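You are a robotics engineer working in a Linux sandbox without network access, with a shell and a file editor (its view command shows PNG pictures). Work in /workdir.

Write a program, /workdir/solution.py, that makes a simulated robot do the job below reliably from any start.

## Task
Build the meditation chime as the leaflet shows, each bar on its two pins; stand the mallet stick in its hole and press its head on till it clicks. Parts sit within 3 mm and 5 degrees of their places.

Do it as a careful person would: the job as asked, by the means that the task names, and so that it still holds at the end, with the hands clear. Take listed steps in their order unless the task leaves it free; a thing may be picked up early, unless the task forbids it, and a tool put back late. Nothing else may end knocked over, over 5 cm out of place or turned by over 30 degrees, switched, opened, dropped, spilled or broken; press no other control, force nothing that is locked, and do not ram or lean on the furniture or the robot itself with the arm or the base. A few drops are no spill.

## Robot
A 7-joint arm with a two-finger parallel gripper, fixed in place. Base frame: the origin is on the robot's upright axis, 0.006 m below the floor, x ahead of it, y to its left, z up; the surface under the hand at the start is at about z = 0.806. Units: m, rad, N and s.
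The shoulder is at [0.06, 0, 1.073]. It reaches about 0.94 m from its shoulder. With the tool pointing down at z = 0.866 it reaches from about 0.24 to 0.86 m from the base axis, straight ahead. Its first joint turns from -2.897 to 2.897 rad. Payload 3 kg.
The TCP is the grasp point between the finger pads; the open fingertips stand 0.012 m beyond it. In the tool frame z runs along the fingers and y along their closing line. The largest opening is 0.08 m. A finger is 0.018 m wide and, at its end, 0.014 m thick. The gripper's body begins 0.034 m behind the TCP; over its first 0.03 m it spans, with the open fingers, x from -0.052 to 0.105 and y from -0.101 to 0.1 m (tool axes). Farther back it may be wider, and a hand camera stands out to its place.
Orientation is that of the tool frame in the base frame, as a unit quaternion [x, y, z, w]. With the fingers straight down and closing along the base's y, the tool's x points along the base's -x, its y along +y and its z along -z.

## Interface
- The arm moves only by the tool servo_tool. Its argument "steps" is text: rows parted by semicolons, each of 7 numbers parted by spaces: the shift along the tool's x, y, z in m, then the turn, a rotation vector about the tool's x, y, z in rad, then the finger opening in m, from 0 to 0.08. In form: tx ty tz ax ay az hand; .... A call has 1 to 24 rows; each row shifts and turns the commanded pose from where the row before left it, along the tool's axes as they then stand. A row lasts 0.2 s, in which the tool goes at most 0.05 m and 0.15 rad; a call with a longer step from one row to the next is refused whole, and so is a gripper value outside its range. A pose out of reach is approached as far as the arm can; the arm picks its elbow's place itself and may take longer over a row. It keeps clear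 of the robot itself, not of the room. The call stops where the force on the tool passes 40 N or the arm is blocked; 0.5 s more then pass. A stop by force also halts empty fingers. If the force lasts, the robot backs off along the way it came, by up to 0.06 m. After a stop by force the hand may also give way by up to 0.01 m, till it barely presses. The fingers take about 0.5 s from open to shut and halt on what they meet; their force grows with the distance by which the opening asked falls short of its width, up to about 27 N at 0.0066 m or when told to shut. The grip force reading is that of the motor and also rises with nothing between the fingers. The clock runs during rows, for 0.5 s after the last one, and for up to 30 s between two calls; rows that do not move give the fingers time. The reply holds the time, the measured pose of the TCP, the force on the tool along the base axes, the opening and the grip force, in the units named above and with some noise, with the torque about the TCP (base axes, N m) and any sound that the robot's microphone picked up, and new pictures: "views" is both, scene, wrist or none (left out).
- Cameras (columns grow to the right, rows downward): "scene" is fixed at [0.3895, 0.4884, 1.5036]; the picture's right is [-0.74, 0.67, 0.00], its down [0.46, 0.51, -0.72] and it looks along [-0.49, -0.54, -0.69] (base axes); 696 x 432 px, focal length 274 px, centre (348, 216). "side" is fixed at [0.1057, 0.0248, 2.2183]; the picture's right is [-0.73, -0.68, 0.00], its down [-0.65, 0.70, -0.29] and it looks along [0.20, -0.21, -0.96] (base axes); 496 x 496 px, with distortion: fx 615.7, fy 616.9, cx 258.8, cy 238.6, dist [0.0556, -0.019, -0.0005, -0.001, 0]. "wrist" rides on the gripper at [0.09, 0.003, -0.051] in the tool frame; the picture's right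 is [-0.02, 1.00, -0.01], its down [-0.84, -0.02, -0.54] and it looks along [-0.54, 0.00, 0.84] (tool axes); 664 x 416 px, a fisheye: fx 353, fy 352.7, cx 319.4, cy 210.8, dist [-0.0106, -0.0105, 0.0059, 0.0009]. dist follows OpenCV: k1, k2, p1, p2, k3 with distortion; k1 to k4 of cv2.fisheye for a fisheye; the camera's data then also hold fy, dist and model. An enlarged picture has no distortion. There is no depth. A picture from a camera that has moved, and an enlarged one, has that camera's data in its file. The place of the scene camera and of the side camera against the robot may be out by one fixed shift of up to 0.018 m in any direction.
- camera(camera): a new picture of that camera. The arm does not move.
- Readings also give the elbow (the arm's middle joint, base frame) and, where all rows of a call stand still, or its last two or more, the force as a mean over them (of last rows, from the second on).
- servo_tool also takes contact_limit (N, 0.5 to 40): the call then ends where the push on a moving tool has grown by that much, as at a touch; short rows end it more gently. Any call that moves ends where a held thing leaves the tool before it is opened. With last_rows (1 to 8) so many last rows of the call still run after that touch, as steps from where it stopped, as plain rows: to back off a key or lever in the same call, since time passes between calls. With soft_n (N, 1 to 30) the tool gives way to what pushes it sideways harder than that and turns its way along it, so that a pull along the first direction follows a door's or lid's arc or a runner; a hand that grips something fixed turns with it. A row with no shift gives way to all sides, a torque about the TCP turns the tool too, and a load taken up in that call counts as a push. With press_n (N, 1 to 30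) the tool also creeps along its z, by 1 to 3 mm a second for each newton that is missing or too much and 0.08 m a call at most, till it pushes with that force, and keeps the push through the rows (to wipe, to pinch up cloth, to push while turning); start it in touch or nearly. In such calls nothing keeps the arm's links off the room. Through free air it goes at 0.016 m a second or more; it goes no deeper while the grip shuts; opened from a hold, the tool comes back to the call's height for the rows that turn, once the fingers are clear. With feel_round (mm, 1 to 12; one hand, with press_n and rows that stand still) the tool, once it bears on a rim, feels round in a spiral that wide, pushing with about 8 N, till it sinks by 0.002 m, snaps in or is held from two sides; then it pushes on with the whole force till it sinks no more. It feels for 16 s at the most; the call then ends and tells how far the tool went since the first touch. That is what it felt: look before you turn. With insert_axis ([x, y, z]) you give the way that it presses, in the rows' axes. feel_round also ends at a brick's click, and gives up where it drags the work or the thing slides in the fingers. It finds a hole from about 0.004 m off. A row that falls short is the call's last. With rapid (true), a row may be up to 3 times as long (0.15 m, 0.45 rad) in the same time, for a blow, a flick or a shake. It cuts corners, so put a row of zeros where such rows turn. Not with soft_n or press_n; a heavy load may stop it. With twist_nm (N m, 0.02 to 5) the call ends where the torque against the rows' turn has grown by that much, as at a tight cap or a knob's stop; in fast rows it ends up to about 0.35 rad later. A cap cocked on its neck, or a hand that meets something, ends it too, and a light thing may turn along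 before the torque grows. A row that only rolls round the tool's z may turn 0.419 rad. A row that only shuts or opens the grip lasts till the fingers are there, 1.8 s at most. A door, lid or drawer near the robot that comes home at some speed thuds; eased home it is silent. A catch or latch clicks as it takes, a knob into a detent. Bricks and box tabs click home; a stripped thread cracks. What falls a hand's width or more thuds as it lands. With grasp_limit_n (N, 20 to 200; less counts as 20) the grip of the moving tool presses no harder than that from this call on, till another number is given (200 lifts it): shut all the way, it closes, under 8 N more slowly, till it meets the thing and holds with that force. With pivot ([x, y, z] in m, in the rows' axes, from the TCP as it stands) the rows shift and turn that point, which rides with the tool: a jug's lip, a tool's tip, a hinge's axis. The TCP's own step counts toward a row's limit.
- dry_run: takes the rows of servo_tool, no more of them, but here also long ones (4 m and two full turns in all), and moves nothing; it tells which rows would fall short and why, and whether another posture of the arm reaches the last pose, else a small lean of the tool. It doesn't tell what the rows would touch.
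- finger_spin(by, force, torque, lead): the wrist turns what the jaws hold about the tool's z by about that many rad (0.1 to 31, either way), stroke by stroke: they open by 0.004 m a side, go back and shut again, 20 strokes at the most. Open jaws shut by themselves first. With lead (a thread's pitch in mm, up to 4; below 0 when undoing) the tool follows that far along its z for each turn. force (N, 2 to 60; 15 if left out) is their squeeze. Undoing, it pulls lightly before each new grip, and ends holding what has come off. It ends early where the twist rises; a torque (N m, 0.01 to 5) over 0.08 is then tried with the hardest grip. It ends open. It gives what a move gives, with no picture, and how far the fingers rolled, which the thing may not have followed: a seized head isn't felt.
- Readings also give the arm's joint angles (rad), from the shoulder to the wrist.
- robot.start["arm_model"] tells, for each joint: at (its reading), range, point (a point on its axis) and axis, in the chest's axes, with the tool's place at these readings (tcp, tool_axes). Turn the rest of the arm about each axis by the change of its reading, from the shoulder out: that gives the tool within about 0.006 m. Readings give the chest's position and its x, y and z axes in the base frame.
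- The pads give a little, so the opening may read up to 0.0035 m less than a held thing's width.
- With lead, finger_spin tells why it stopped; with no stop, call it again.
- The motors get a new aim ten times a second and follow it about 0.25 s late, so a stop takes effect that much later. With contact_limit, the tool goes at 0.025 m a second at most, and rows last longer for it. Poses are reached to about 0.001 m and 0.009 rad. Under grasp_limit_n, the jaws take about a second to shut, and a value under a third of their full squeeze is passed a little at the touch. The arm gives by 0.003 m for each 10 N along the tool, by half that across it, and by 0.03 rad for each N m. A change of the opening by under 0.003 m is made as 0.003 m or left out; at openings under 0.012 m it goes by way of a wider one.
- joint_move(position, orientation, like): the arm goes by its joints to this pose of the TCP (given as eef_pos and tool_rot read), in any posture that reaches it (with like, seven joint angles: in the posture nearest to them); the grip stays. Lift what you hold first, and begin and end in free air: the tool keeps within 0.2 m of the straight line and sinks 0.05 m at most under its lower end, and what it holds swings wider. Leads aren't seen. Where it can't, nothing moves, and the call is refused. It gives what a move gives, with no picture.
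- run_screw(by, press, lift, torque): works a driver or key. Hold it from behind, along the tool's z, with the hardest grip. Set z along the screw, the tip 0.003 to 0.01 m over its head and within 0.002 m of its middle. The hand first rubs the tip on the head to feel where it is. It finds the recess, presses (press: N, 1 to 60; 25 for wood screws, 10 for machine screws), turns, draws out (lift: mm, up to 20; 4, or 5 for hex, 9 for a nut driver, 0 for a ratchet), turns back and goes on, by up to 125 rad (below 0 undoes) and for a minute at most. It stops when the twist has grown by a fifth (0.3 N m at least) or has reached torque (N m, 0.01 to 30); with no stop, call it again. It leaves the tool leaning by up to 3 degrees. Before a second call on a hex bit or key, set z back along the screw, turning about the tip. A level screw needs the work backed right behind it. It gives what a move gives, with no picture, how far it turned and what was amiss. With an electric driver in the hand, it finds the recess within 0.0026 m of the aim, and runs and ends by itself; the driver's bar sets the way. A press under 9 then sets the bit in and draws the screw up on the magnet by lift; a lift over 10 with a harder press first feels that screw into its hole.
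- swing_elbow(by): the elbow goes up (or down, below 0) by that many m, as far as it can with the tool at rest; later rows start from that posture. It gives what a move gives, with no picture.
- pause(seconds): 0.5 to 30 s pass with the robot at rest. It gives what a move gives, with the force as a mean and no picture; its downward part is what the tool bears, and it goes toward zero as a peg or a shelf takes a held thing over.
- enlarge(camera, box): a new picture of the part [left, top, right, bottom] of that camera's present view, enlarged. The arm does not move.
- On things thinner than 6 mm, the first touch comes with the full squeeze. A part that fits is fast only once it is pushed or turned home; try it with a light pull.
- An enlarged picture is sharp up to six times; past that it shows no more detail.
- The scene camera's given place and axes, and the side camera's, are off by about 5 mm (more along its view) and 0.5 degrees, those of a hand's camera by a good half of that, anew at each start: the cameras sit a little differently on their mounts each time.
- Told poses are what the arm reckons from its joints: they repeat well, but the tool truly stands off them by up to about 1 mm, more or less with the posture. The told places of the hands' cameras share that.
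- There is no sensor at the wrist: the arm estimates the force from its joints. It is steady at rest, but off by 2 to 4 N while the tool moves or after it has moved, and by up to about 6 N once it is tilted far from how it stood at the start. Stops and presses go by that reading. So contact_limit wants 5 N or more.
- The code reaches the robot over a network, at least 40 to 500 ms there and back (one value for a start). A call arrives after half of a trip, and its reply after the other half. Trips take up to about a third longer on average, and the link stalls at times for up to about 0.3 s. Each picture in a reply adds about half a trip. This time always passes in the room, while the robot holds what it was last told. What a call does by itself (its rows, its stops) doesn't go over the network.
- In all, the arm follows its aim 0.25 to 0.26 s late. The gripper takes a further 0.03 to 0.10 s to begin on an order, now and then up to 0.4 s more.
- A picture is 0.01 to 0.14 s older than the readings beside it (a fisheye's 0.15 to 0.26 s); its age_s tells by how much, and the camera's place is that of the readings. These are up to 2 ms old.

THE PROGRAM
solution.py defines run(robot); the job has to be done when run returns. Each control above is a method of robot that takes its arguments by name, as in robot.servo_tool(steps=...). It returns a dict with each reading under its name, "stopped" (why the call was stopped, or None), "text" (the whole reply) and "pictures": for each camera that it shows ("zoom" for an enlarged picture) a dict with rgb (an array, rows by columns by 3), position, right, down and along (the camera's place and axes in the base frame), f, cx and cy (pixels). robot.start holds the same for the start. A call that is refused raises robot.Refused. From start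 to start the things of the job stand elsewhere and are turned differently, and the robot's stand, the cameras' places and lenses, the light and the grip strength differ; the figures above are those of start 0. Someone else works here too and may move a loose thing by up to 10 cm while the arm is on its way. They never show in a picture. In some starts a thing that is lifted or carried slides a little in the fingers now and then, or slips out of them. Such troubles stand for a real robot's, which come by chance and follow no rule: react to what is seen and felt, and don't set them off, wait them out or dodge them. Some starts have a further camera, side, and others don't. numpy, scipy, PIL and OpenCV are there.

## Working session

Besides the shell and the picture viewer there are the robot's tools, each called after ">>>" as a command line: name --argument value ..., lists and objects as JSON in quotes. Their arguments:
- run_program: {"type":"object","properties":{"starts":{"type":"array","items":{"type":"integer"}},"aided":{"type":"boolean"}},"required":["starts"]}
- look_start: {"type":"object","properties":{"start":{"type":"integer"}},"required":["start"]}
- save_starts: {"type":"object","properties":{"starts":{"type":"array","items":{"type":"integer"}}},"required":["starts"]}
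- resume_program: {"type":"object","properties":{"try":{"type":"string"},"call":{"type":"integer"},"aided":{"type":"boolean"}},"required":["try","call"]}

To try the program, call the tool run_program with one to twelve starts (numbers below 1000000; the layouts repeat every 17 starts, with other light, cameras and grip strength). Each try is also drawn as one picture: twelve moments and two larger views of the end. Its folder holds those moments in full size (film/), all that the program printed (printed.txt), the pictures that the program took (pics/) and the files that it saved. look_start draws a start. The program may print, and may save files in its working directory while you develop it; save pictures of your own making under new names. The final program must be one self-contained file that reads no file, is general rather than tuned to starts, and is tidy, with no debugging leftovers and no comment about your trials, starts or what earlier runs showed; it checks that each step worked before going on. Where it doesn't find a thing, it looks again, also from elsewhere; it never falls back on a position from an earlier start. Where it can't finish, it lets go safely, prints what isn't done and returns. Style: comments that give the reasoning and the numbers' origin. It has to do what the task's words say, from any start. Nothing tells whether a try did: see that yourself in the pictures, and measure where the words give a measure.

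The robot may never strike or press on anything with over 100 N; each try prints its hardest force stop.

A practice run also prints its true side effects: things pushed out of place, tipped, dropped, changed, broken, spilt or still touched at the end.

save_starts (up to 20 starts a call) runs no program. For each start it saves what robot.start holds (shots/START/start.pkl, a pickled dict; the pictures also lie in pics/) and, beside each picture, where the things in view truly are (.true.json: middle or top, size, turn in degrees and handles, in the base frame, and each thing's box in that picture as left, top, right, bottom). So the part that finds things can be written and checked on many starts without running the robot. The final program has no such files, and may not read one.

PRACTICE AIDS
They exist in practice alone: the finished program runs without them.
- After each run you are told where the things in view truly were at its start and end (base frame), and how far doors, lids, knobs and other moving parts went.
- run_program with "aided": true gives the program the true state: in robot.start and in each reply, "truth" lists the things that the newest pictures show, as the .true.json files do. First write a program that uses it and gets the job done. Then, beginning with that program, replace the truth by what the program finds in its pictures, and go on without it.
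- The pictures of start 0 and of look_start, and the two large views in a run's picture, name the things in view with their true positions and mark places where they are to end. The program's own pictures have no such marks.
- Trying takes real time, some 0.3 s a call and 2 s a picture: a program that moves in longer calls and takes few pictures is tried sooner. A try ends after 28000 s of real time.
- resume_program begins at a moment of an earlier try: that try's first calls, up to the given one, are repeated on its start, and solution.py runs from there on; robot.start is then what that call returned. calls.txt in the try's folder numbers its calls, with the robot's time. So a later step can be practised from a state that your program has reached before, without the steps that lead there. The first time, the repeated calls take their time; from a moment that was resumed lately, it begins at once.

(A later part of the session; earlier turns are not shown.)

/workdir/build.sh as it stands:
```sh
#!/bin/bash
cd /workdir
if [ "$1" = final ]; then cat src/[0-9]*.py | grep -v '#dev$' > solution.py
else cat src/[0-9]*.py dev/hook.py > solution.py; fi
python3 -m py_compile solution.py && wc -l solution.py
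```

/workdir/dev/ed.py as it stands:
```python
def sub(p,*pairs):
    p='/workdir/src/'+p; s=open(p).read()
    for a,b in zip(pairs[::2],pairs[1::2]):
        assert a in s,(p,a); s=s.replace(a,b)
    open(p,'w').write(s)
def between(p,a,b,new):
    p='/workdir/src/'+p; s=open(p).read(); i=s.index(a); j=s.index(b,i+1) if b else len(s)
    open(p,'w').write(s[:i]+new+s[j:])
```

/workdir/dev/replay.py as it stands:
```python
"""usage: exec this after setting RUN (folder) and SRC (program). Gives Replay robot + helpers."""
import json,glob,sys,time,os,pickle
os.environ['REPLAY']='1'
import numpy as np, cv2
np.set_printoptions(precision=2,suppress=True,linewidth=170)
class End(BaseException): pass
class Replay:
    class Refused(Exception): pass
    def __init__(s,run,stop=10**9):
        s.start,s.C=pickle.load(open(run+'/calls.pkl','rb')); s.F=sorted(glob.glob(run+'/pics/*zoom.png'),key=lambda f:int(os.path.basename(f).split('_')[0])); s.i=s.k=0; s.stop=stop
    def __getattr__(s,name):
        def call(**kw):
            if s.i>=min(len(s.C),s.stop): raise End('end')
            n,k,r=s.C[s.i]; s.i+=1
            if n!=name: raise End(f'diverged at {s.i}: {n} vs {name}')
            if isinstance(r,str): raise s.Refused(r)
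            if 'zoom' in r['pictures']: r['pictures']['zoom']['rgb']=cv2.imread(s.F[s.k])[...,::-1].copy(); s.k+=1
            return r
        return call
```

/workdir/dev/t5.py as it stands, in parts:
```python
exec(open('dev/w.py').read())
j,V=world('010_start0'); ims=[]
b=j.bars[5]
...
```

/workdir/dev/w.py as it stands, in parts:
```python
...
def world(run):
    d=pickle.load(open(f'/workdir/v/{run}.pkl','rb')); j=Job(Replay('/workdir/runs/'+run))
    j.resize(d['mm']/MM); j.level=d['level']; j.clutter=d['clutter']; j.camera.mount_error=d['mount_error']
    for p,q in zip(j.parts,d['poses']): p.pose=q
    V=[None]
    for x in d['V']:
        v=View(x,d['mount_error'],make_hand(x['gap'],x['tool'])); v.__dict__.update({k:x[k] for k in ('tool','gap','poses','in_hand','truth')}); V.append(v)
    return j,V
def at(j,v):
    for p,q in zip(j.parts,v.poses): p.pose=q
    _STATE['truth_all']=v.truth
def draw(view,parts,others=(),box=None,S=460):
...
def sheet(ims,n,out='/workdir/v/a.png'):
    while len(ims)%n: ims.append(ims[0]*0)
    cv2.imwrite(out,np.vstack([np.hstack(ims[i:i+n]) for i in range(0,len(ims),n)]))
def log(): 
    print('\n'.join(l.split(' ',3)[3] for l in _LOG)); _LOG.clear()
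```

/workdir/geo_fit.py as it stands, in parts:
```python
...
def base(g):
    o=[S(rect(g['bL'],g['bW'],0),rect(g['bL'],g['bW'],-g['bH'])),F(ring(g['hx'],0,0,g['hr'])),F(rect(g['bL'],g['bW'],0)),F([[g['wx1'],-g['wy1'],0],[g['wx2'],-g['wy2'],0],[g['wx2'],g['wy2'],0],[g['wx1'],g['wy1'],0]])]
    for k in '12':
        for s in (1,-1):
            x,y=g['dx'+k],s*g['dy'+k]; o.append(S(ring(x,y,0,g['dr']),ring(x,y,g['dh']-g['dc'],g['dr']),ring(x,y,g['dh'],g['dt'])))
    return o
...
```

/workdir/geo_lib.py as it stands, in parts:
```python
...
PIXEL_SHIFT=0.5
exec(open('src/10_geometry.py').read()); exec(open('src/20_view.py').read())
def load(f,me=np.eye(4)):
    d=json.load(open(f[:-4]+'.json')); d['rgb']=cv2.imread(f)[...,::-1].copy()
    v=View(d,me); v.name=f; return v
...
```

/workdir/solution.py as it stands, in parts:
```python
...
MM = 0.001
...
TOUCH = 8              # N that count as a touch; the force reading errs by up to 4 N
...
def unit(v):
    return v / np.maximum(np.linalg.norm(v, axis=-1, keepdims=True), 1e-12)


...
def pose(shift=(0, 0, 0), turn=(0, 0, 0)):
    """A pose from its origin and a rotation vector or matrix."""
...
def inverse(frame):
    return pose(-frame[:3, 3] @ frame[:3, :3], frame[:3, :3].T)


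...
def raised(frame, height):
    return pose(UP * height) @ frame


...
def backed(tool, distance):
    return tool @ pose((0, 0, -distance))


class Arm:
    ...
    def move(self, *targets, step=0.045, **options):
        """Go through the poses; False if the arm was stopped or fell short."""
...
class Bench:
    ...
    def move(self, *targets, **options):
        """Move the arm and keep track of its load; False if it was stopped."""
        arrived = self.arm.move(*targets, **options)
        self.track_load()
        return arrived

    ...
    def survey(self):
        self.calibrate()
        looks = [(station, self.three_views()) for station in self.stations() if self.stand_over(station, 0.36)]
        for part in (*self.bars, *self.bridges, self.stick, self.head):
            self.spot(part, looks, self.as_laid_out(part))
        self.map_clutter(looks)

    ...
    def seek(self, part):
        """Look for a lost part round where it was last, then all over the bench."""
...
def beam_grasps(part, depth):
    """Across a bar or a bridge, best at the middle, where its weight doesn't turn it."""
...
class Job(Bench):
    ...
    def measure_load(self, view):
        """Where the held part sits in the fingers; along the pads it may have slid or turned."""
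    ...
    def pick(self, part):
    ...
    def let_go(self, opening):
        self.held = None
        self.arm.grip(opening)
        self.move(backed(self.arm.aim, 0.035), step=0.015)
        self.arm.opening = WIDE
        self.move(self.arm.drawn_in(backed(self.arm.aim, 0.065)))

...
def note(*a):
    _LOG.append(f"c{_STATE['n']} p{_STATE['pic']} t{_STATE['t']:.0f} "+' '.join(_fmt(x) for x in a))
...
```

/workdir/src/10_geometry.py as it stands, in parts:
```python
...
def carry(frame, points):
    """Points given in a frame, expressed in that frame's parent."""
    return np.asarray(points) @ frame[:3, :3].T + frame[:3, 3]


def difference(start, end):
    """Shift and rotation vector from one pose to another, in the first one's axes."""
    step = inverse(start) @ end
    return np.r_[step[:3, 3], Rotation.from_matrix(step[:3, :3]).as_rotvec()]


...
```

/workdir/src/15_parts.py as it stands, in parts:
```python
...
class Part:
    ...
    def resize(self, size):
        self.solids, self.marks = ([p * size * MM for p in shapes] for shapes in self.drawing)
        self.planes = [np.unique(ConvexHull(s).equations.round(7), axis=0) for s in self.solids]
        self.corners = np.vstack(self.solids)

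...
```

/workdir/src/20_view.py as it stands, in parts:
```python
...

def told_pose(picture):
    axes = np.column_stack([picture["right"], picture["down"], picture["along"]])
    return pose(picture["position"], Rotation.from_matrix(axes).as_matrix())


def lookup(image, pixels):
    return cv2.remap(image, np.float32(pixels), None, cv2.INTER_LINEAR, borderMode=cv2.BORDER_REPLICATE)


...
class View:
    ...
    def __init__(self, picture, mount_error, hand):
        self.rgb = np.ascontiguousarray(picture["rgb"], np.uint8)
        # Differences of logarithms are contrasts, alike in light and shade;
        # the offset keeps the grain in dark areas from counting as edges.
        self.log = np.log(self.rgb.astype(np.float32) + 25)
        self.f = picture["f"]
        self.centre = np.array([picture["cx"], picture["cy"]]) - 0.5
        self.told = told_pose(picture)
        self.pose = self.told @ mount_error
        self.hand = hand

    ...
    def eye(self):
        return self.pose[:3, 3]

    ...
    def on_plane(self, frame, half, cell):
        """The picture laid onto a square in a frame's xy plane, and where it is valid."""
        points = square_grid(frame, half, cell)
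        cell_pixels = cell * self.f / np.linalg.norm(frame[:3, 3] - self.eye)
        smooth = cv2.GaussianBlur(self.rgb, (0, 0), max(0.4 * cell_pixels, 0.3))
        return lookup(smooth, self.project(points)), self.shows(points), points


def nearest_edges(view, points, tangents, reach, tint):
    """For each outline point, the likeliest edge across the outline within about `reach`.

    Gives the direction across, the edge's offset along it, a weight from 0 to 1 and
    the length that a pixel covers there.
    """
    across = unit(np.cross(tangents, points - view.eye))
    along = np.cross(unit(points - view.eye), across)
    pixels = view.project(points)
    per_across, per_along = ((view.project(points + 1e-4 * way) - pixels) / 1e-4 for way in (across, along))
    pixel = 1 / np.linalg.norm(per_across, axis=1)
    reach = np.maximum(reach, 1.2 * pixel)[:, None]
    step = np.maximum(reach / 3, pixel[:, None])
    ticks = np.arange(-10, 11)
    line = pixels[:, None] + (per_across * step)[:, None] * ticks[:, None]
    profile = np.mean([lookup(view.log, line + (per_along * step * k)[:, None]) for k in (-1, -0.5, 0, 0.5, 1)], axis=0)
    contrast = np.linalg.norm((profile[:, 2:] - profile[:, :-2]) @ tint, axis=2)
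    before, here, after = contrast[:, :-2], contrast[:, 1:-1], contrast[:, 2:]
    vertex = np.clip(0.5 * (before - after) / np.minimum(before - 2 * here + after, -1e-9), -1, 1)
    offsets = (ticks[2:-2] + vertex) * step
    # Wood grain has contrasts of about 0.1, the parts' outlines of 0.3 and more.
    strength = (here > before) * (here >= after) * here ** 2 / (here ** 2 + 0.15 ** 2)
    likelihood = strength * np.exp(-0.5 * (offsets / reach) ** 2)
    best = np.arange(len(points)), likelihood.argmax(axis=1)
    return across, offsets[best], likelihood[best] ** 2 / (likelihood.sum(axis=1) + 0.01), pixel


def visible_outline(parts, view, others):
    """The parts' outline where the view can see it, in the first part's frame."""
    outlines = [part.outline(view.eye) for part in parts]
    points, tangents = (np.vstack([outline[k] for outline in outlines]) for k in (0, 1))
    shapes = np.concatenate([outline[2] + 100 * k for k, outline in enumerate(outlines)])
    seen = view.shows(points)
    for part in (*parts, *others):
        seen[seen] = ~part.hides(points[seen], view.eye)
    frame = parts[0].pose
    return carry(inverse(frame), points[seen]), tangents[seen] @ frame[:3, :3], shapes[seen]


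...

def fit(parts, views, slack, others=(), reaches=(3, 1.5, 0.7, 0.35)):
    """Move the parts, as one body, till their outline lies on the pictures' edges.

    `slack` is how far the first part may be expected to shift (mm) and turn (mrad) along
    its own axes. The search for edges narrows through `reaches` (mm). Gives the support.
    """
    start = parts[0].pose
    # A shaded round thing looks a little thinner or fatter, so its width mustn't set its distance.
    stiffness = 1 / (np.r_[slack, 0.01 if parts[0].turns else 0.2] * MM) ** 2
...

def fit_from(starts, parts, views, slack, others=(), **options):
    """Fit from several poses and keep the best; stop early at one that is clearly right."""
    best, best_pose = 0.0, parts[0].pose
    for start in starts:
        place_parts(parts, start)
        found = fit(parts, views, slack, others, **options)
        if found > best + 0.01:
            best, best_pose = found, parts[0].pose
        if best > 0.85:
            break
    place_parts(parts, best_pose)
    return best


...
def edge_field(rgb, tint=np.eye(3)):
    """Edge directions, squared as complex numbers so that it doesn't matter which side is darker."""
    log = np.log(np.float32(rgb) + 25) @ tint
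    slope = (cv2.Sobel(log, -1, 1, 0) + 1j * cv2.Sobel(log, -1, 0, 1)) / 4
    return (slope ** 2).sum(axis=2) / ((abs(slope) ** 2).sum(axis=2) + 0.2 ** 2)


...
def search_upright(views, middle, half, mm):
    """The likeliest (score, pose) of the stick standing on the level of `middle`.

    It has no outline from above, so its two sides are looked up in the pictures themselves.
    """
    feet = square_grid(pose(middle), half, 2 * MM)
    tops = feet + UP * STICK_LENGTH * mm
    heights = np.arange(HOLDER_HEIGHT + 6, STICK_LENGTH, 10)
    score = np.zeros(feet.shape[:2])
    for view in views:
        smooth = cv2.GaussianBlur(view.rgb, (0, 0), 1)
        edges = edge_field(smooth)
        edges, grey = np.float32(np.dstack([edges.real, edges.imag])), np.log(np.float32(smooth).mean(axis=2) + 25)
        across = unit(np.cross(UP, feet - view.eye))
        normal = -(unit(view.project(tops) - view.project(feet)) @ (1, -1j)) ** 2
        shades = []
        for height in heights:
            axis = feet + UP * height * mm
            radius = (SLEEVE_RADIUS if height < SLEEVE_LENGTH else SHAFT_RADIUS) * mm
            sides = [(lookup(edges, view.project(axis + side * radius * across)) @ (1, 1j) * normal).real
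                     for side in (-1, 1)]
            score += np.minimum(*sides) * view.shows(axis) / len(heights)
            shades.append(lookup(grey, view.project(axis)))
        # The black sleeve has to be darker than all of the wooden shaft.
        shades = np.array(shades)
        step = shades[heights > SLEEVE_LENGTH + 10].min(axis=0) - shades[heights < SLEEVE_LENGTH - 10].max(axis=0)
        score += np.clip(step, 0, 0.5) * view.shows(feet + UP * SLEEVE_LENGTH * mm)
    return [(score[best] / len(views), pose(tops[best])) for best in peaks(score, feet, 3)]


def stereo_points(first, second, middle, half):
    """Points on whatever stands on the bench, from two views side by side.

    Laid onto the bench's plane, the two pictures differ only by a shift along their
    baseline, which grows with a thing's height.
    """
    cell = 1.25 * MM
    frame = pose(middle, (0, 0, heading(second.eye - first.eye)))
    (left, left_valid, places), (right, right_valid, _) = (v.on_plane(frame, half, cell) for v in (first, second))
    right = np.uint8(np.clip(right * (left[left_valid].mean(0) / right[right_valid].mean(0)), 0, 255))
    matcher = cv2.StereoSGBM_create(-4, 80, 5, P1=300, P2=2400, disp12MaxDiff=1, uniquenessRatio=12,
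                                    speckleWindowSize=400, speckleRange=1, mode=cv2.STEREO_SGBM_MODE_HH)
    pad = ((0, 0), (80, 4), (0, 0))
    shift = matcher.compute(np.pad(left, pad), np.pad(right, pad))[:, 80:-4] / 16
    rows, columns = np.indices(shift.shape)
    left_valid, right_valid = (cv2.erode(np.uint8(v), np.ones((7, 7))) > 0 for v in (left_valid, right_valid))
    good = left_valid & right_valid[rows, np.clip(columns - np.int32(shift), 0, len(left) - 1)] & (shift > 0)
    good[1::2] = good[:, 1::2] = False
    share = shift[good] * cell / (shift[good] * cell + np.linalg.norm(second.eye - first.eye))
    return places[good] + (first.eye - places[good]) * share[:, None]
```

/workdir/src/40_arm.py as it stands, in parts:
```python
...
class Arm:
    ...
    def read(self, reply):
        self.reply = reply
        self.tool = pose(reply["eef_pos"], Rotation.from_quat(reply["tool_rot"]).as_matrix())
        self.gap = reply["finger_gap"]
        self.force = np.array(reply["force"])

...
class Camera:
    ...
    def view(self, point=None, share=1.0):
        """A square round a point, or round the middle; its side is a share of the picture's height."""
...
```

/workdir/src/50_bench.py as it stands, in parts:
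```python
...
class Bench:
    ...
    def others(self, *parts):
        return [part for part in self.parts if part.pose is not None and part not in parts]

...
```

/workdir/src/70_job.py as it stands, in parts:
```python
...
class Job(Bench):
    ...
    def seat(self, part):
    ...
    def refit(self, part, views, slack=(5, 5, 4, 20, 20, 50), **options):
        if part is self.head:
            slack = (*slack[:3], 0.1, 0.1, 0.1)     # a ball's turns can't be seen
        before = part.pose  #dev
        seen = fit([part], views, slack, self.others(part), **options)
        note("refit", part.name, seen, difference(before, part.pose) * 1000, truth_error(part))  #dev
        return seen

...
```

View /workdir/v/a.png

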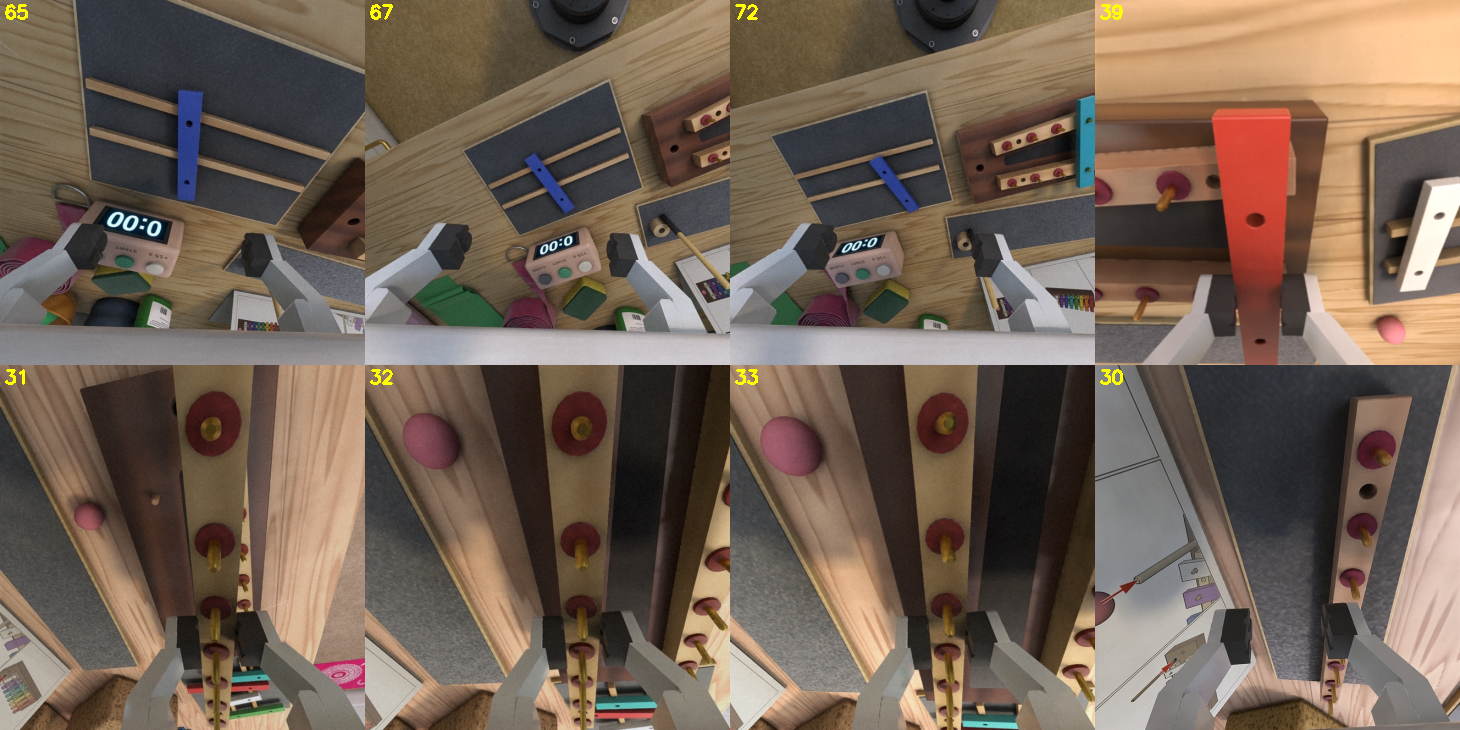

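```bash
cd /workdir && cat > dev/t6.py <<'EOF'
exec(open('dev/w.py').read())
import inspect
src=open('src/20_view.py').read()
ne=src[src.index('def nearest_edges'):src.index('def visible_outline')]
ft=src[src.index('def fit('):src.index('def fit_from')]
def setup(gamma,swell):
    if gamma: exec(ne.replace("contrast = np.linalg.norm((profile[:, 2:] - profile[:, :-2]) @ tint, axis=2)",
      f"lg=np.log(profile**(1/{gamma})+25); lc=np.linalg.norm((lg[:, 2:] - lg[:, :-2]) @ tint, axis=2)[:,1:-1]; profile=profile/(profile.mean(1,keepdims=True)+25**{gamma}); contrast = np.linalg.norm((profile[:, 2:] - profile[:, :-2]) @ tint, axis=2)").replace("here ** 2 / (here ** 2","lc ** 2 / (lc ** 2"),globals())
    else: exec(ne,globals())
    exec(ft.replace("0.01 if",f"{swell} if"),globals())
CFG=[(0,0.01),(0,0.2),(1,0.01),(1,0.2),(2.2,0.01),(2.2,0.2)]
R={c:collections.defaultdict(list) for c in CFG}
for st in sys.argv[1:]:
    j,V=world('010_start'+st); L=open(f'runs/010_start{st}/log.txt').read()
    import re
    blocks=L.split('===== ')[1:11]
    for c in CFG:
        setup(*c)
        for k,blk in enumerate(blocks):
            N=[int(x) for x in re.findall(r' p(\d+) t\d+ in hand',blk)]
            if len(N)<3: continue
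            for n in N+[N[-1]+1]: V[n].log=np.float32(V[n].rgb)**c[0] if c[0] else np.log(np.float32(V[n].rgb)+25)
            at(j,V[N[0]]); part=min(j.parts[1:11],key=lambda p:np.linalg.norm(p.place-V[N[0]].tool[:3,3])); E=[]
            for n in N[:3]:
                at(j,V[n]); part.pose=p0=V[n].tool@V[N[0]].in_hand
                fit([part],[V[n]],(3,1,2,10,50,10),j.others(part)); s=np.sign(V[N[0]].in_hand[0,0]); E.append(difference(p0,part.pose)*1000*(s,s,1,s,s,1))
            kind='bar' if k>1 else 'bridge'
            R[c][kind+' mean'].append(np.mean(E,0)); R[c][kind+' scat']+=list(E-np.mean(E,0))
            n=N[-1]+1; at(j,V[n+1]); 
            if k>1:
                part.pose=p0=j.seat(part); fit([part],[V[n]],(5,5,8,30,30,50),j.others(part)); s=np.sign(V[n].tool[:3,0]@p0[:3,0]); R[c]['seat'].append(difference(p0,part.pose)*1000*(s,s,1,s,s,1))
    del V
for key in ('bar mean','bar scat','seat','bridge mean'):
    print(key)
    for c in CFG: a=np.array(R[c][key]); print(' ',c,np.round(a.mean(0),1) if 'scat' not in key else '',a.std(0))
EOF
time python3 dev/t6.py 0 1 2 3 5 6 9 12
```

```text
bar mean
  (0, 0.01) [-0.2 -0.  -0.1 -2.   3.7 -0.8] [0.38 0.35 0.52 8.25 3.93 2.58]
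  (0, 0.2) [-0.1 -0.1 -0.  -2.3  2.9 -0.7] [0.39 0.35 0.55 7.95 3.91 2.63]
  (1, 0.01) [-0.2 -0.  -0.1 -1.9  4.3 -0.7] [0.39 0.35 0.51 8.06 4.09 2.58]
  (1, 0.2) [-0.  -0.1  0.1 -2.5  2.8 -0.6] [0.39 0.35 0.53 7.59 3.91 2.63]
  (2.2, 0.01) [-0.2 -0.1 -0.1 -1.6  5.  -0.6] [0.4  0.35 0.56 7.27 3.99 2.49]
  (2.2, 0.2) [ 0.1 -0.1  0.2 -2.2  2.7 -0.3] [0.41 0.34 0.57 6.82 3.77 2.51]
bar scat
  (0, 0.01)  [0.23 0.14 0.22 2.46 4.46 1.21]
  (0, 0.2)  [0.28 0.14 0.23 2.66 4.15 1.27]
  (1, 0.01)  [0.24 0.14 0.23 2.42 4.63 1.2 ]
  (1, 0.2)  [0.29 0.14 0.24 2.7  4.23 1.24]
  (2.2, 0.01)  [0.23 0.14 0.21 2.38 3.41 0.77]
  (2.2, 0.2)  [0.29 0.13 0.23 2.61 2.46 0.68]
seat
  (0, 0.01) [ 0.3 -0.1  0.3  0.3 -9.2  1. ] [ 0.5   0.46  0.81  8.41 10.08  2.85]
  (0, 0.2) [  0.4  -0.1   0.7  -0.4 -12.4   1. ] [0.52 0.46 0.57 9.38 8.6  2.88]
  (1, 0.01) [ 0.1 -0.1 -0.2  0.2 -2.3  0.9] [0.47 0.46 0.54 7.82 7.14 2.79]
  (1, 0.2) [ 0.4 -0.1  0.6  0.1 -9.5  1. ] [0.5  0.46 0.54 8.75 7.41 2.86]
  (2.2, 0.01) [-0.  -0.1 -0.9  0.   7.4  0.8] [0.47 0.47 0.44 6.9  5.57 2.76]
  (2.2, 0.2) [ 0.4 -0.1  0.5 -1.1 -4.6  1. ] [ 0.48  0.46  0.51 11.    7.16  2.82]
bridge mean
  (0, 0.01) [-0.1 -0.   0.5  1.   1.5  0.3] [ 0.28  0.33  0.84 18.75  3.46  2.71]
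  (0, 0.2) [-0.1 -0.   0.5  0.9  1.7  0.3] [ 0.28  0.33  0.84 18.84  3.48  2.69]
  (1, 0.01) [-0.1 -0.   0.5  1.   1.2  0.3] [ 0.28  0.33  0.84 19.09  3.46  2.7 ]
  (1, 0.2) [-0.1 -0.   0.5  1.   1.6  0.3] [ 0.28  0.34  0.84 18.91  3.45  2.7 ]
  (2.2, 0.01) [-0.1 -0.   0.5  1.1  0.9  0.3] [ 0.28  0.33  0.84 19.03  3.45  2.7 ]
  (2.2, 0.2) [-0.1 -0.   0.5  1.   1.5  0.3] [ 0.28  0.34  0.84 19.06  3.41  2.69]
real	1m6.535s
user	1m5.093s
sys	0m1.486s
```

```bash
cd /workdir && python3 - <<'EOF'
exec(open('dev/ed.py').read())
sub('20_view.py','''        # Differences of logarithms are contrasts, alike in light and shade;
        # the offset keeps the grain in dark areas from counting as edges.
        self.log = np.log(self.rgb.astype(np.float32) + 25)
''','''        self.light = np.float32(self.rgb) ** GAMMA
''',
'''def told_pose(picture):''','''GAMMA = 2.2     # of the pictures' brightness scale
BLACK = 25      # added to a brightness, it keeps the grain in dark areas from counting as edges


def told_pose(picture):''',
'''    profile = np.mean([lookup(view.log, line + (per_along * step * k)[:, None]) for k in (-1, -0.5, 0, 0.5, 1)], axis=0)
    contrast = np.linalg.norm((profile[:, 2:] - profile[:, :-2]) @ tint, axis=2)
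    before, here, after = contrast[:, :-2], contrast[:, 1:-1], contrast[:, 2:]
''','''    light = np.mean([lookup(view.light, line + (per_along * step * k)[:, None]) for k in (-1, -0.5, 0, 0.5, 1)], axis=0)
    # Blur spreads the light evenly, so an edge is where the light changes fastest.
    # Its contrast, a difference of logarithms, is alike in light and shade.
    slope, contrast = (np.linalg.norm((profile[:, 2:] - profile[:, :-2]) @ tint, axis=2) for profile in (
        light / (light.mean(axis=1, keepdims=True) + BLACK ** GAMMA), np.log(light ** (1 / GAMMA) + BLACK)))
    before, here, after, contrast = slope[:, :-2], slope[:, 1:-1], slope[:, 2:], contrast[:, 1:-1]
''','here ** 2 / (here ** 2 + 0.15 ** 2)','contrast ** 2 / (contrast ** 2 + 0.15 ** 2)',
'np.float32(rgb) + 25)','np.float32(rgb) + BLACK)','.mean(axis=2) + 25)','.mean(axis=2) + BLACK)')
EOF
W=125 ./L 010_start0 "== red" "== orange" | grep -E "in hand|refit" | head -12
cat > dev/t5.py <<'EOF'
exec(open('dev/w.py').read())
j,V=world('010_start0'); ims=[]
b=j.bars[0]
for n in (37,38,39):
    at(j,V[n]); b.pose=V[n].tool@V[37].in_hand
    ims.append(draw(V[n],[b],j.others(b),(170,170,290),400))
    j.refit(b,[V[n]],(3,1,2,10,50,10))
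    ims.append(draw(V[n],[b],j.others(b),(170,170,290),400))
log(); sheet(ims[:4],4)
EOF
python3 dev/t5.py
```

```text
p35 refit red bar 1.00 [0.5 0.2 -0.4 -7.6 -40.2 -11.5] T[-1.4 0.7 0.8]
p36 refit red bar 0.98 [-0.2 0.2 -0.9 4.5 7.5 0.3] T[-1.4 0.4 -0.2]
p37 refit red bar 0.99 [-0.2 0.6 0.1 0.2 3.7 -1.9] T[-1.0 -0.4 -0.0]
p37 in hand [-0.1 -0.6 6.1] [9.1 0.2 -1000.0]
p38 refit red bar 0.98 [1.8 -0.2 1.3 1.2 -13.2 0.5] T[-2.1 1.3 1.9]
p38 in hand [1.7 -0.4 4.8] [-4.0 1.5 -1000.0]
p39 refit red bar 0.93 [0.6 0.1 0.7 4.8 -1.3 3.1] T[-1.5 1.7 -1.8]
p39 in hand [2.3 -0.5 4.2] [-5.4 6.2 -1000.0]
p40 refit red bar 1.00 [-2.5 -0.1 -1.8 4.0 18.1 -3.6] T[-1.4 -0.2 0.1]
p40 in hand [-0.1 -0.3 6.0] [12.7 10.2 -999.9]
p41 refit red bar 0.99 [1.7 -0.1 1.0 -1.4 -10.0 0.3] T[-1.7 0.2 1.1]
p41 in hand [1.6 -0.2 5.0] [2.7 8.8 -1000.0]
refit red bar 1.00 [-0.2 0.5 0.2 -1.9 4.9 -1.0] truth err [-0.9 -0.3 0.1]
refit red bar 0.96 [1.7 0.4 1.6 3.2 -10.0 0.3] truth err [-2.2 1.4 2.1]
refit red bar 0.93 [2.3 0.4 2.2 4.9 -10.8 3.1] truth err [-2.6 1.8 2.4]
```

View /workdir/v/a.png

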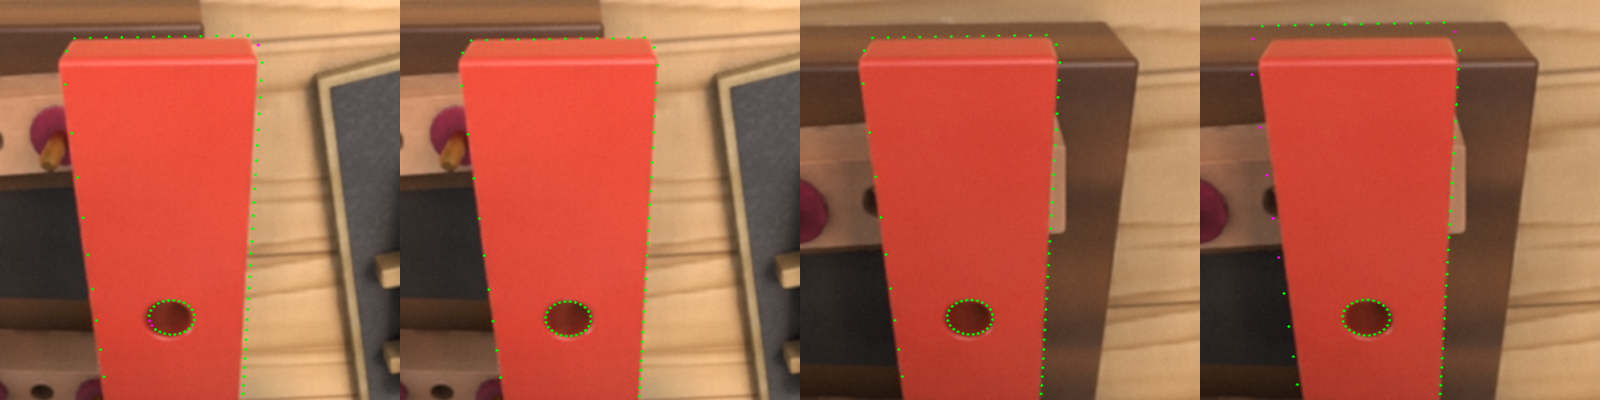

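```bash
cd /workdir && python3 - <<'EOF'
import re,glob,numpy as np,pickle
for f in sorted(glob.glob('runs/0[01][09]_start*/log.txt')):
    s=open(f).read(); out=[]
    for blk in s.split('===== ')[1:]:
        name=blk.split('\n')[0]
        if 'bar' not in name: continue
        H=re.findall(r't(\d+) in hand \[(.*?)\]',blk); T=re.findall(r'truth err \[(.*?)\]\n(?:.*settled.*\n)?.*at grasp',blk)
        out.append(name[0]+(T[0].split()[2] if T else '')+':'+'/'.join(h[1].split()[2] for h in H[:2]))
    print(f[5:-8],*out)
st,C=pickle.load(open('runs/010_start5/calls.pkl','rb'))
for i in (225,226,227,243,244,245):
    n,k,r=C[i]; print(i,n,r.get('time'),r.get('eef_pos'),r.get('finger_gap'),r.get('finger_force'),k.get('steps','').count(';')+1)
EOF
```

```text
009_start13 r-1.4:6.3/6.5 o-1.1:6.4/6.1 y-1.5:6.5/6.7 g-1.8:5.5/5.4 t-1.8:6.6/6.5 b-2.2:
009_start4 r-0.3:6.0/4.9 o-0.2:6.2/6.3 y:6.6/6.6 g:7.3/7.2 t:5.8/6.0 b:6.4/6.4 p:6.0/6.1 w:6.0/6.0
010_start0 r-0.2:6.1/4.8 o-0.1:6.6/5.9 y0.2:9.8/9.7 g-0.0:6.6/6.3 t0.1:6.2/5.8 b-0.1:5.9/5.8
010_start1 r0.5:6.4/6.0 o0.6:6.2/6.1 y0.3:5.9/6.0 g0.4:6.2/6.2 t0.4:5.1/5.1 b0.4:7.2/6.9 p0.3:7.0/7.4 w0.3:5.7/6.0
010_start12 r-1.1:6.3/6.3 o-1.5:6.5/6.2 y-1.5:5.8/5.8 g-1.4:5.9/5.9 t-1.8:6.0/6.1 b-1.7:6.2/5.7 p-2.3:6.3/6.2 w-2.1:5.9/6.1
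010_start2 r-0.4:5.5/5.9 o-0.6:5.5/5.5 y-0.3:7.6/7.6 g-0.6:10.7/10.5 t-0.5:6.3/6.2 b-0.4:7.0/6.6 p-1.0:5.4/5.5 w-1.0:6.1/6.4
010_start3 r0.7:6.2/6.2 o0.1:5.9/7.0 y0.1:6.1/5.8 g0.2:6.0/5.9 t0.4:6.2/6.0 b0.4:8.2/8.3 p0.1:6.4/6.2 w0.7:6.1/6.2
010_start5 r1.0:6.7/6.8 o0.9:6.3/6.3 y1.0:6.4/6.1 g0.7:5.9/5.3 t0.9:5.9/5.7 b1.1:8.4/8.4 p0.8:6.0/5.8 w0.7:6.4/6.0
010_start6 r2.3:9.0/9.0 o2.1:6.3/6.2 y1.9:5.8/5.5 g1.8:5.9/6.3 t1.6:6.5/6.5 b1.9:7.0/6.5 p2.1:7.9/8.0 w1.7:6.3/6.3
010_start9 r1.2:6.0/6.0 o1.0:6.8/6.3 y0.9:6.3/5.9 g1.1:5.6/5.4 t1.2:6.8/6.5 b0.7:8.8/8.5 p1.4:6.7/6.6 w1.3:6.6/6.5
225 servo_tool 415.6 [0.6393, 0.125, 0.827] 0.019 34.2 3
226 servo_tool 417.5 [0.6397, 0.1254, 0.8621] 0.019 34.6 5
227 servo_tool 419.4 [0.6281, 0.1496, 0.9165] 0.0 26.4 14
243 servo_tool 447.2 [0.6402, 0.1242, 0.8277] 0.019 33.9 3
244 servo_tool 449.1 [0.6398, 0.1236, 0.8627] 0.019 34.0 5
245 servo_tool 451.3 [0.578, 0.2321, 0.9178] 0.0 25.3 14
```

```bash
cd /workdir && cat > dev/x1.py <<'EOF'

def _x(robot):
    j=Job(robot); j.survey()
    for k,depth,step in ((5,6,0.045),(5,6,0.012),(5,9,0.045),(5,13,0.045),(4,6,0.045),(5,6,0.045)):
        part=j.bars[k]; note('=====',part.name,depth,step)
        j.grasps=lambda p:beam_grasps(p,depth*MM) if depth<7 else [g._replace(hold=backed(g.hold,(6-depth)*MM)) for g in beam_grasps(p,6*MM)]
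        try:
            if part.pose is None: j.seek(part)
            while not j.held: j.pick(part)
            home=j.taken_from@inverse(j.in_hand); a=j.arm.aim
            j.measure_load(j.camera.view())
            j.move(raised(a,0.05),step=step); j.measure_load(j.camera.view())
            j.move(pose(unit((j.base.place-part.place)*(1,1,0))*0.08)@j.arm.aim,step=step); j.measure_load(j.camera.view())
            j.move(a,step=step); j.measure_load(j.camera.view())
            j.move(raised(home,-0.002),step=0.005,contact_limit=TOUCH); j.let_go(0.03)
        except Setback as e: note('SETBACK',e)
_run=_x
EOF
./build.sh && cat dev/x1.py >> solution.py
```

```text
1418 solution.py
```

>>> run_program --starts '[5]' --aided true

```text
start 5: the program ran to its end; ended at 300 s after 167 calls; force stops 0; side effects: none; picture: runs/011_start5/film.png
truly, at the start (base frame, m): chime base middle [0.411, 0.385, 0.82], turned -45.0 degrees; pin bridge middle [0.518, 0.459, 0.821], turned 131.0 degrees; pin bridge middle [0.554, 0.522, 0.821], turned 130.0 degrees; chime bar middle [0.169, 0.593, 0.816], turned 132.0 degrees; chime bar middle [0.08, 0.692, 0.816], turned 136.0 degrees; chime bar middle [0.595, 0.173, 0.816], turned 134.0 degrees; chime bar middle [0.678, 0.061, 0.816], turned -47.0 degrees; chime bar middle [0.554, 0.212, 0.816], turned 151.0 degrees; chime bar middle [0.64, 0.124, 0.816], turned 145.0 degrees; chime bar middle [0.206, 0.543, 0.816], turned 131.0 degrees; chime bar middle [0.147, 0.655, 0.816], turned -65.0 degrees; mallet stick middle [0.637, 0.351, 0.879], turned 18.0 degrees; mallet head middle [0.427, 0.801, 0.808], turned 95.0 degrees; bar board middle [0.155, 0.621, 0.804], turned -49.0 degrees
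truly, at the end (base frame, m): chime base middle [0.411, 0.385, 0.82], turned -45.0 degrees; pin bridge middle [0.518, 0.459, 0.821], turned 131.0 degrees; pin bridge middle [0.554, 0.522, 0.821], turned 130.0 degrees; chime bar middle [0.169, 0.593, 0.816], turned 132.0 degrees; chime bar middle [0.08, 0.692, 0.816], turned 136.0 degrees; chime bar middle [0.595, 0.173, 0.816], turned 134.0 degrees; chime bar middle [0.679, 0.061, 0.816], turned -47.0 degrees; chime bar middle [0.555, 0.212, 0.816], turned 151.0 degrees; chime bar middle [0.644, 0.126, 0.816], turned 144.0 degrees; chime bar middle [0.206, 0.543, 0.816], turned 131.0 degrees; chime bar middle [0.147, 0.655, 0.816], turned -65.0 degrees; mallet stick middle [0.637, 0.351, 0.879], turned 18.0 degrees; mallet head middle [0.427, 0.801, 0.808], turned 95.0 degrees; bar board middle [0.617, 0.127, 0.804], turned -47.0 degrees; add key middle [0.756, 0.229, 0.855], slid to -0.0 (shut 0.0, open 0.002); start key middle [0.783, 0.199, 0.855], slid to -0.0 (shut 0.0, open 0.002)
truly, parts that move: middle bench drawer slides from 0 (shut) to 360 (open) mm: 0 at the start, 0 to 0 on the way, 0 at the end; add key slides from 0 (shut) to 2 (open) mm: -0 at the start, -0 to -0 on the way, -0 at the end; start key slides from 0 (shut) to 2 (open) mm: -0 at the start, -0 to -0 on the way, -0 at the end
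```

```bash
cd /workdir && grep -E "=====|in hand|SETBACK|gripped" runs/011_start5/log.txt | cut -d' ' -f4- | sed 's/in hand//' | tr '\n' ' ' | sed 's/=====/\n/g' | cut -c1-220
```

```text
 blue bar 6 0.04 gripped 19.20 20.20 34.00 [-2.7 0.2 2.1]  [-0.5 -0.7 7.6] [2.7 -26.9 -999.6]  [-0.6 -0.9 7.6] [1.6 -51.4 -998.7]  [-0.6 -1.0 8.4] [3.7 -41.8 -999.1]  [-0.7 -0.3 8.4] [1.9 -36.8 -999.3] 
 blue bar 6 0.01 gripped 19.20 20.20 34.20 [-3.9 -1.8 0.6]  [0.7 -0.6 5.9] [5.6 -16.8 -999.8]  [0.1 -0.6 6.1] [5.9 -29.3 -999.6]  [0.6 -0.8 5.6] [5.2 -34.4 -999.4]  [0.4 -0.5 5.5] [3.3 -36.4 -999.3] 
 blue bar 9 0.04 gripped 19.20 20.20 33.60 [-0.3 -1.8 1.1]  [-0.0 -0.3 3.2] [0.4 3.0 -1000.0]  [-0.3 -0.3 3.1] [0.3 3.6 -1000.0]  [-0.3 -0.9 3.4] [0.8 0.4 -1000.0]  [-0.4 0.0 3.1] [-1.6 2.4 -1000.0] 
 blue bar 13 0.04 SETBACK something is in the hand's way 
 teal bar 6 0.04 gripped 19.20 20.20 34.10 [-2.3 1.0 -0.2]  [-0.6 -0.6 5.4] [2.5 -17.0 -999.9]  [-0.5 -0.6 5.6] [2.1 -32.8 -999.5]  [-0.4 -1.2 5.8] [0.8 -41.4 -999.1]  [-0.5 -0.9 5.7] [2.6 -52.8 -998.6] 
 blue bar 6 0.04 gripped 19.00 20.20 33.70 [-1.9 -0.3 -0.5]  [0.1 -0.7 6.1] [0.2 -5.1 -1000.0]  [-0.2 -0.6 5.9] [-0.1 -8.5 -1000.0]  [0.3 -0.4 5.7] [0.5 -8.3 -1000.0]  [0.1 -0.5 5.6] [-0.3 -8.3 -1000.0] 
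```

```bash
cd /workdir
cat > dev/t5.py <<'EOF'
exec(open('dev/w.py').read())
s=open('src/20_view.py').read(); s=s[s.index('def stereo_points'):]
ims=[]
for run,n,c in (('010_start5',72,None),('010_start6',93,None),('010_start3',100,None),('010_start12',96,None)):
    j,V=world(run); v=V[n]; mid=carry(v.pose,(0,0,(j.level-v.eye[2])/v.pose[2,2]))
    exec(s.replace('1.25 * MM','half / 256'))
    half=0.18; t=time.time()
    one,other=(stereo_points(v,V[n+k],mid,half) for k in (1,2))
    P=one[cKDTree(other).query(one)[0]<2*MM]; print(len(P),time.time()-t)
    im=np.zeros((180,180),'f4'); ij=np.clip(np.int32((P[:,:2]-mid[:2]+half)/0.002),0,179); np.maximum.at(im,(ij[:,1],ij[:,0]),P[:,2]-j.level)
    im[im<0.0045]=0
    ims+=[cv2.resize(v.on_plane(pose(mid),half,0.001)[0][...,::-1],(360,360)),cv2.resize(cv2.applyColorMap(np.uint8(np.clip(im/0.03,0,1)*255),cv2.COLORMAP_TURBO),(360,360),interpolation=0)]
    del V
sheet(ims,4)
EOF
python3 dev/t5.py
```

```text
22693 0.37830281257629395
12304 0.42761659622192383
14915 0.4778573513031006
16522 0.405010461807251
```

View /workdir/v/a.png

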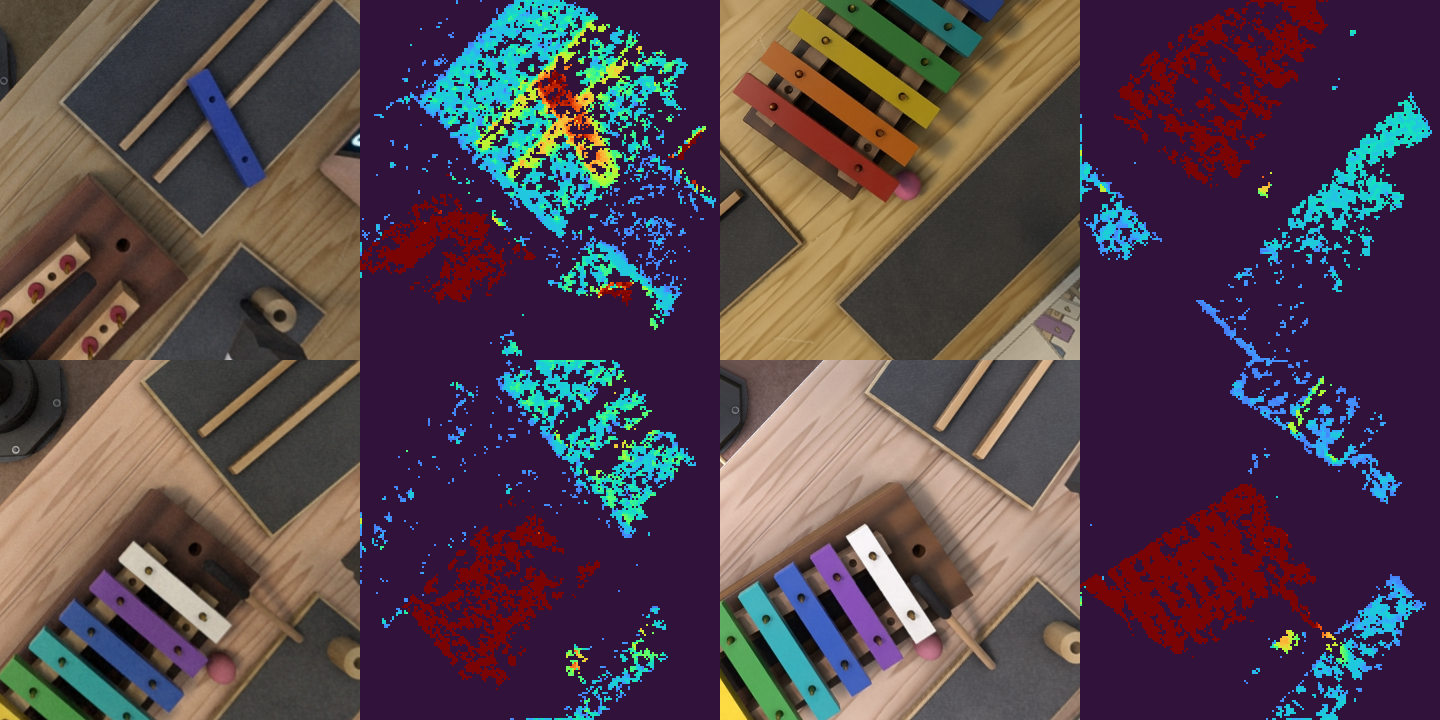

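```bash
cd /workdir
grep -h -E "head touch|head press|snap" runs/010_start2/log.txt runs/009_start4/log.txt | cut -d' ' -f4- | cut -c1-100; for s in 010_start2 009_start4; do W=110 ./L $s "== stick" | grep -E "on seat|lowered"; done; grep -h -c . all.txt; grep -h -i "head\|stick" all.txt | head -3 | cut -c1-200
```

```text
head touch [-0.0 1.0 5.2 9.6 -0.3 -4.6] [1.4 -1.6 0.5]
head press 12 [0.1 1.3 4.2 6.9 0.7 -4.1] [0.9 -0.8 12.1]
  > servo_tool None {'heard': 'snap'} [0.6, -2.0, 19.6] 0.03
head press 20 [0.4 2.0 -1.4 11.4 0.5 -4.8] [0.6 -2.0 19.6]
  > servo_tool None {'heard': 'snap', 'stops so far': '1, the hardest at 40 N'} [0.6, 2.0, 25.8] 0.0
p86 lowered [0.1 0.9 1.4 -5.0 -1.3 3.2] 0.00 [0.2 -1.8 1.4]
p87 on seat? stick [0.3 1.7 -1.0] [-0.2 -0.5] 0.00
p90 on seat? stick [-0.3 -0.9 1.3] [-0.7 -0.2] 0.00
p94 lowered [0.4 2.0 -1.4 11.4 0.5 -4.8] 0.00 [0.6 -2.0 19.6]
p95 on seat? head [1.5 0.5 -1.8] [-0.5 -0.4] 0.00
p98 on seat? head [0.7 0.3 -2.0] [-0.0 -0.0] 0.00
p86 lowered [0.3 -0.2 -0.3 4.1 -2.2 -5.0] 0.00 [-0.2 0.7 0.0]
p87 on seat? stick [0.2 -1.3 2.2] [-0.4 -3.2] 0.00
p90 on seat? stick [0.7 0.9 0.4] [-0.6 -0.0] 0.00
p94 lowered [2.3 1.7 -2.2 13.2 -10.0 4.0] 0.00 [0.6 2.0 25.8]
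p95 on seat? head [1.5 2.6 -1.9] [-0.1 -0.9] 0.00
p98 on seat? head [0.5 -1.0 -0.7] [-0.0 -0.0] 0.00
311
      mallet head [0.636, -0.144, 0.817] [0.027, 0.026, 0.023] -89.0 0 [0.805, 0.829] {}
      mallet stick [0.355, -0.484, 0.885] [0.011, 0.011, 0.144] -35.0 0 [0.813, 0.957] {}
      mallet head [0.363, 0.721, 0.824] [0.029, 0.029, 0.026] 47.0 0 [0.811, 0.837] {}
```

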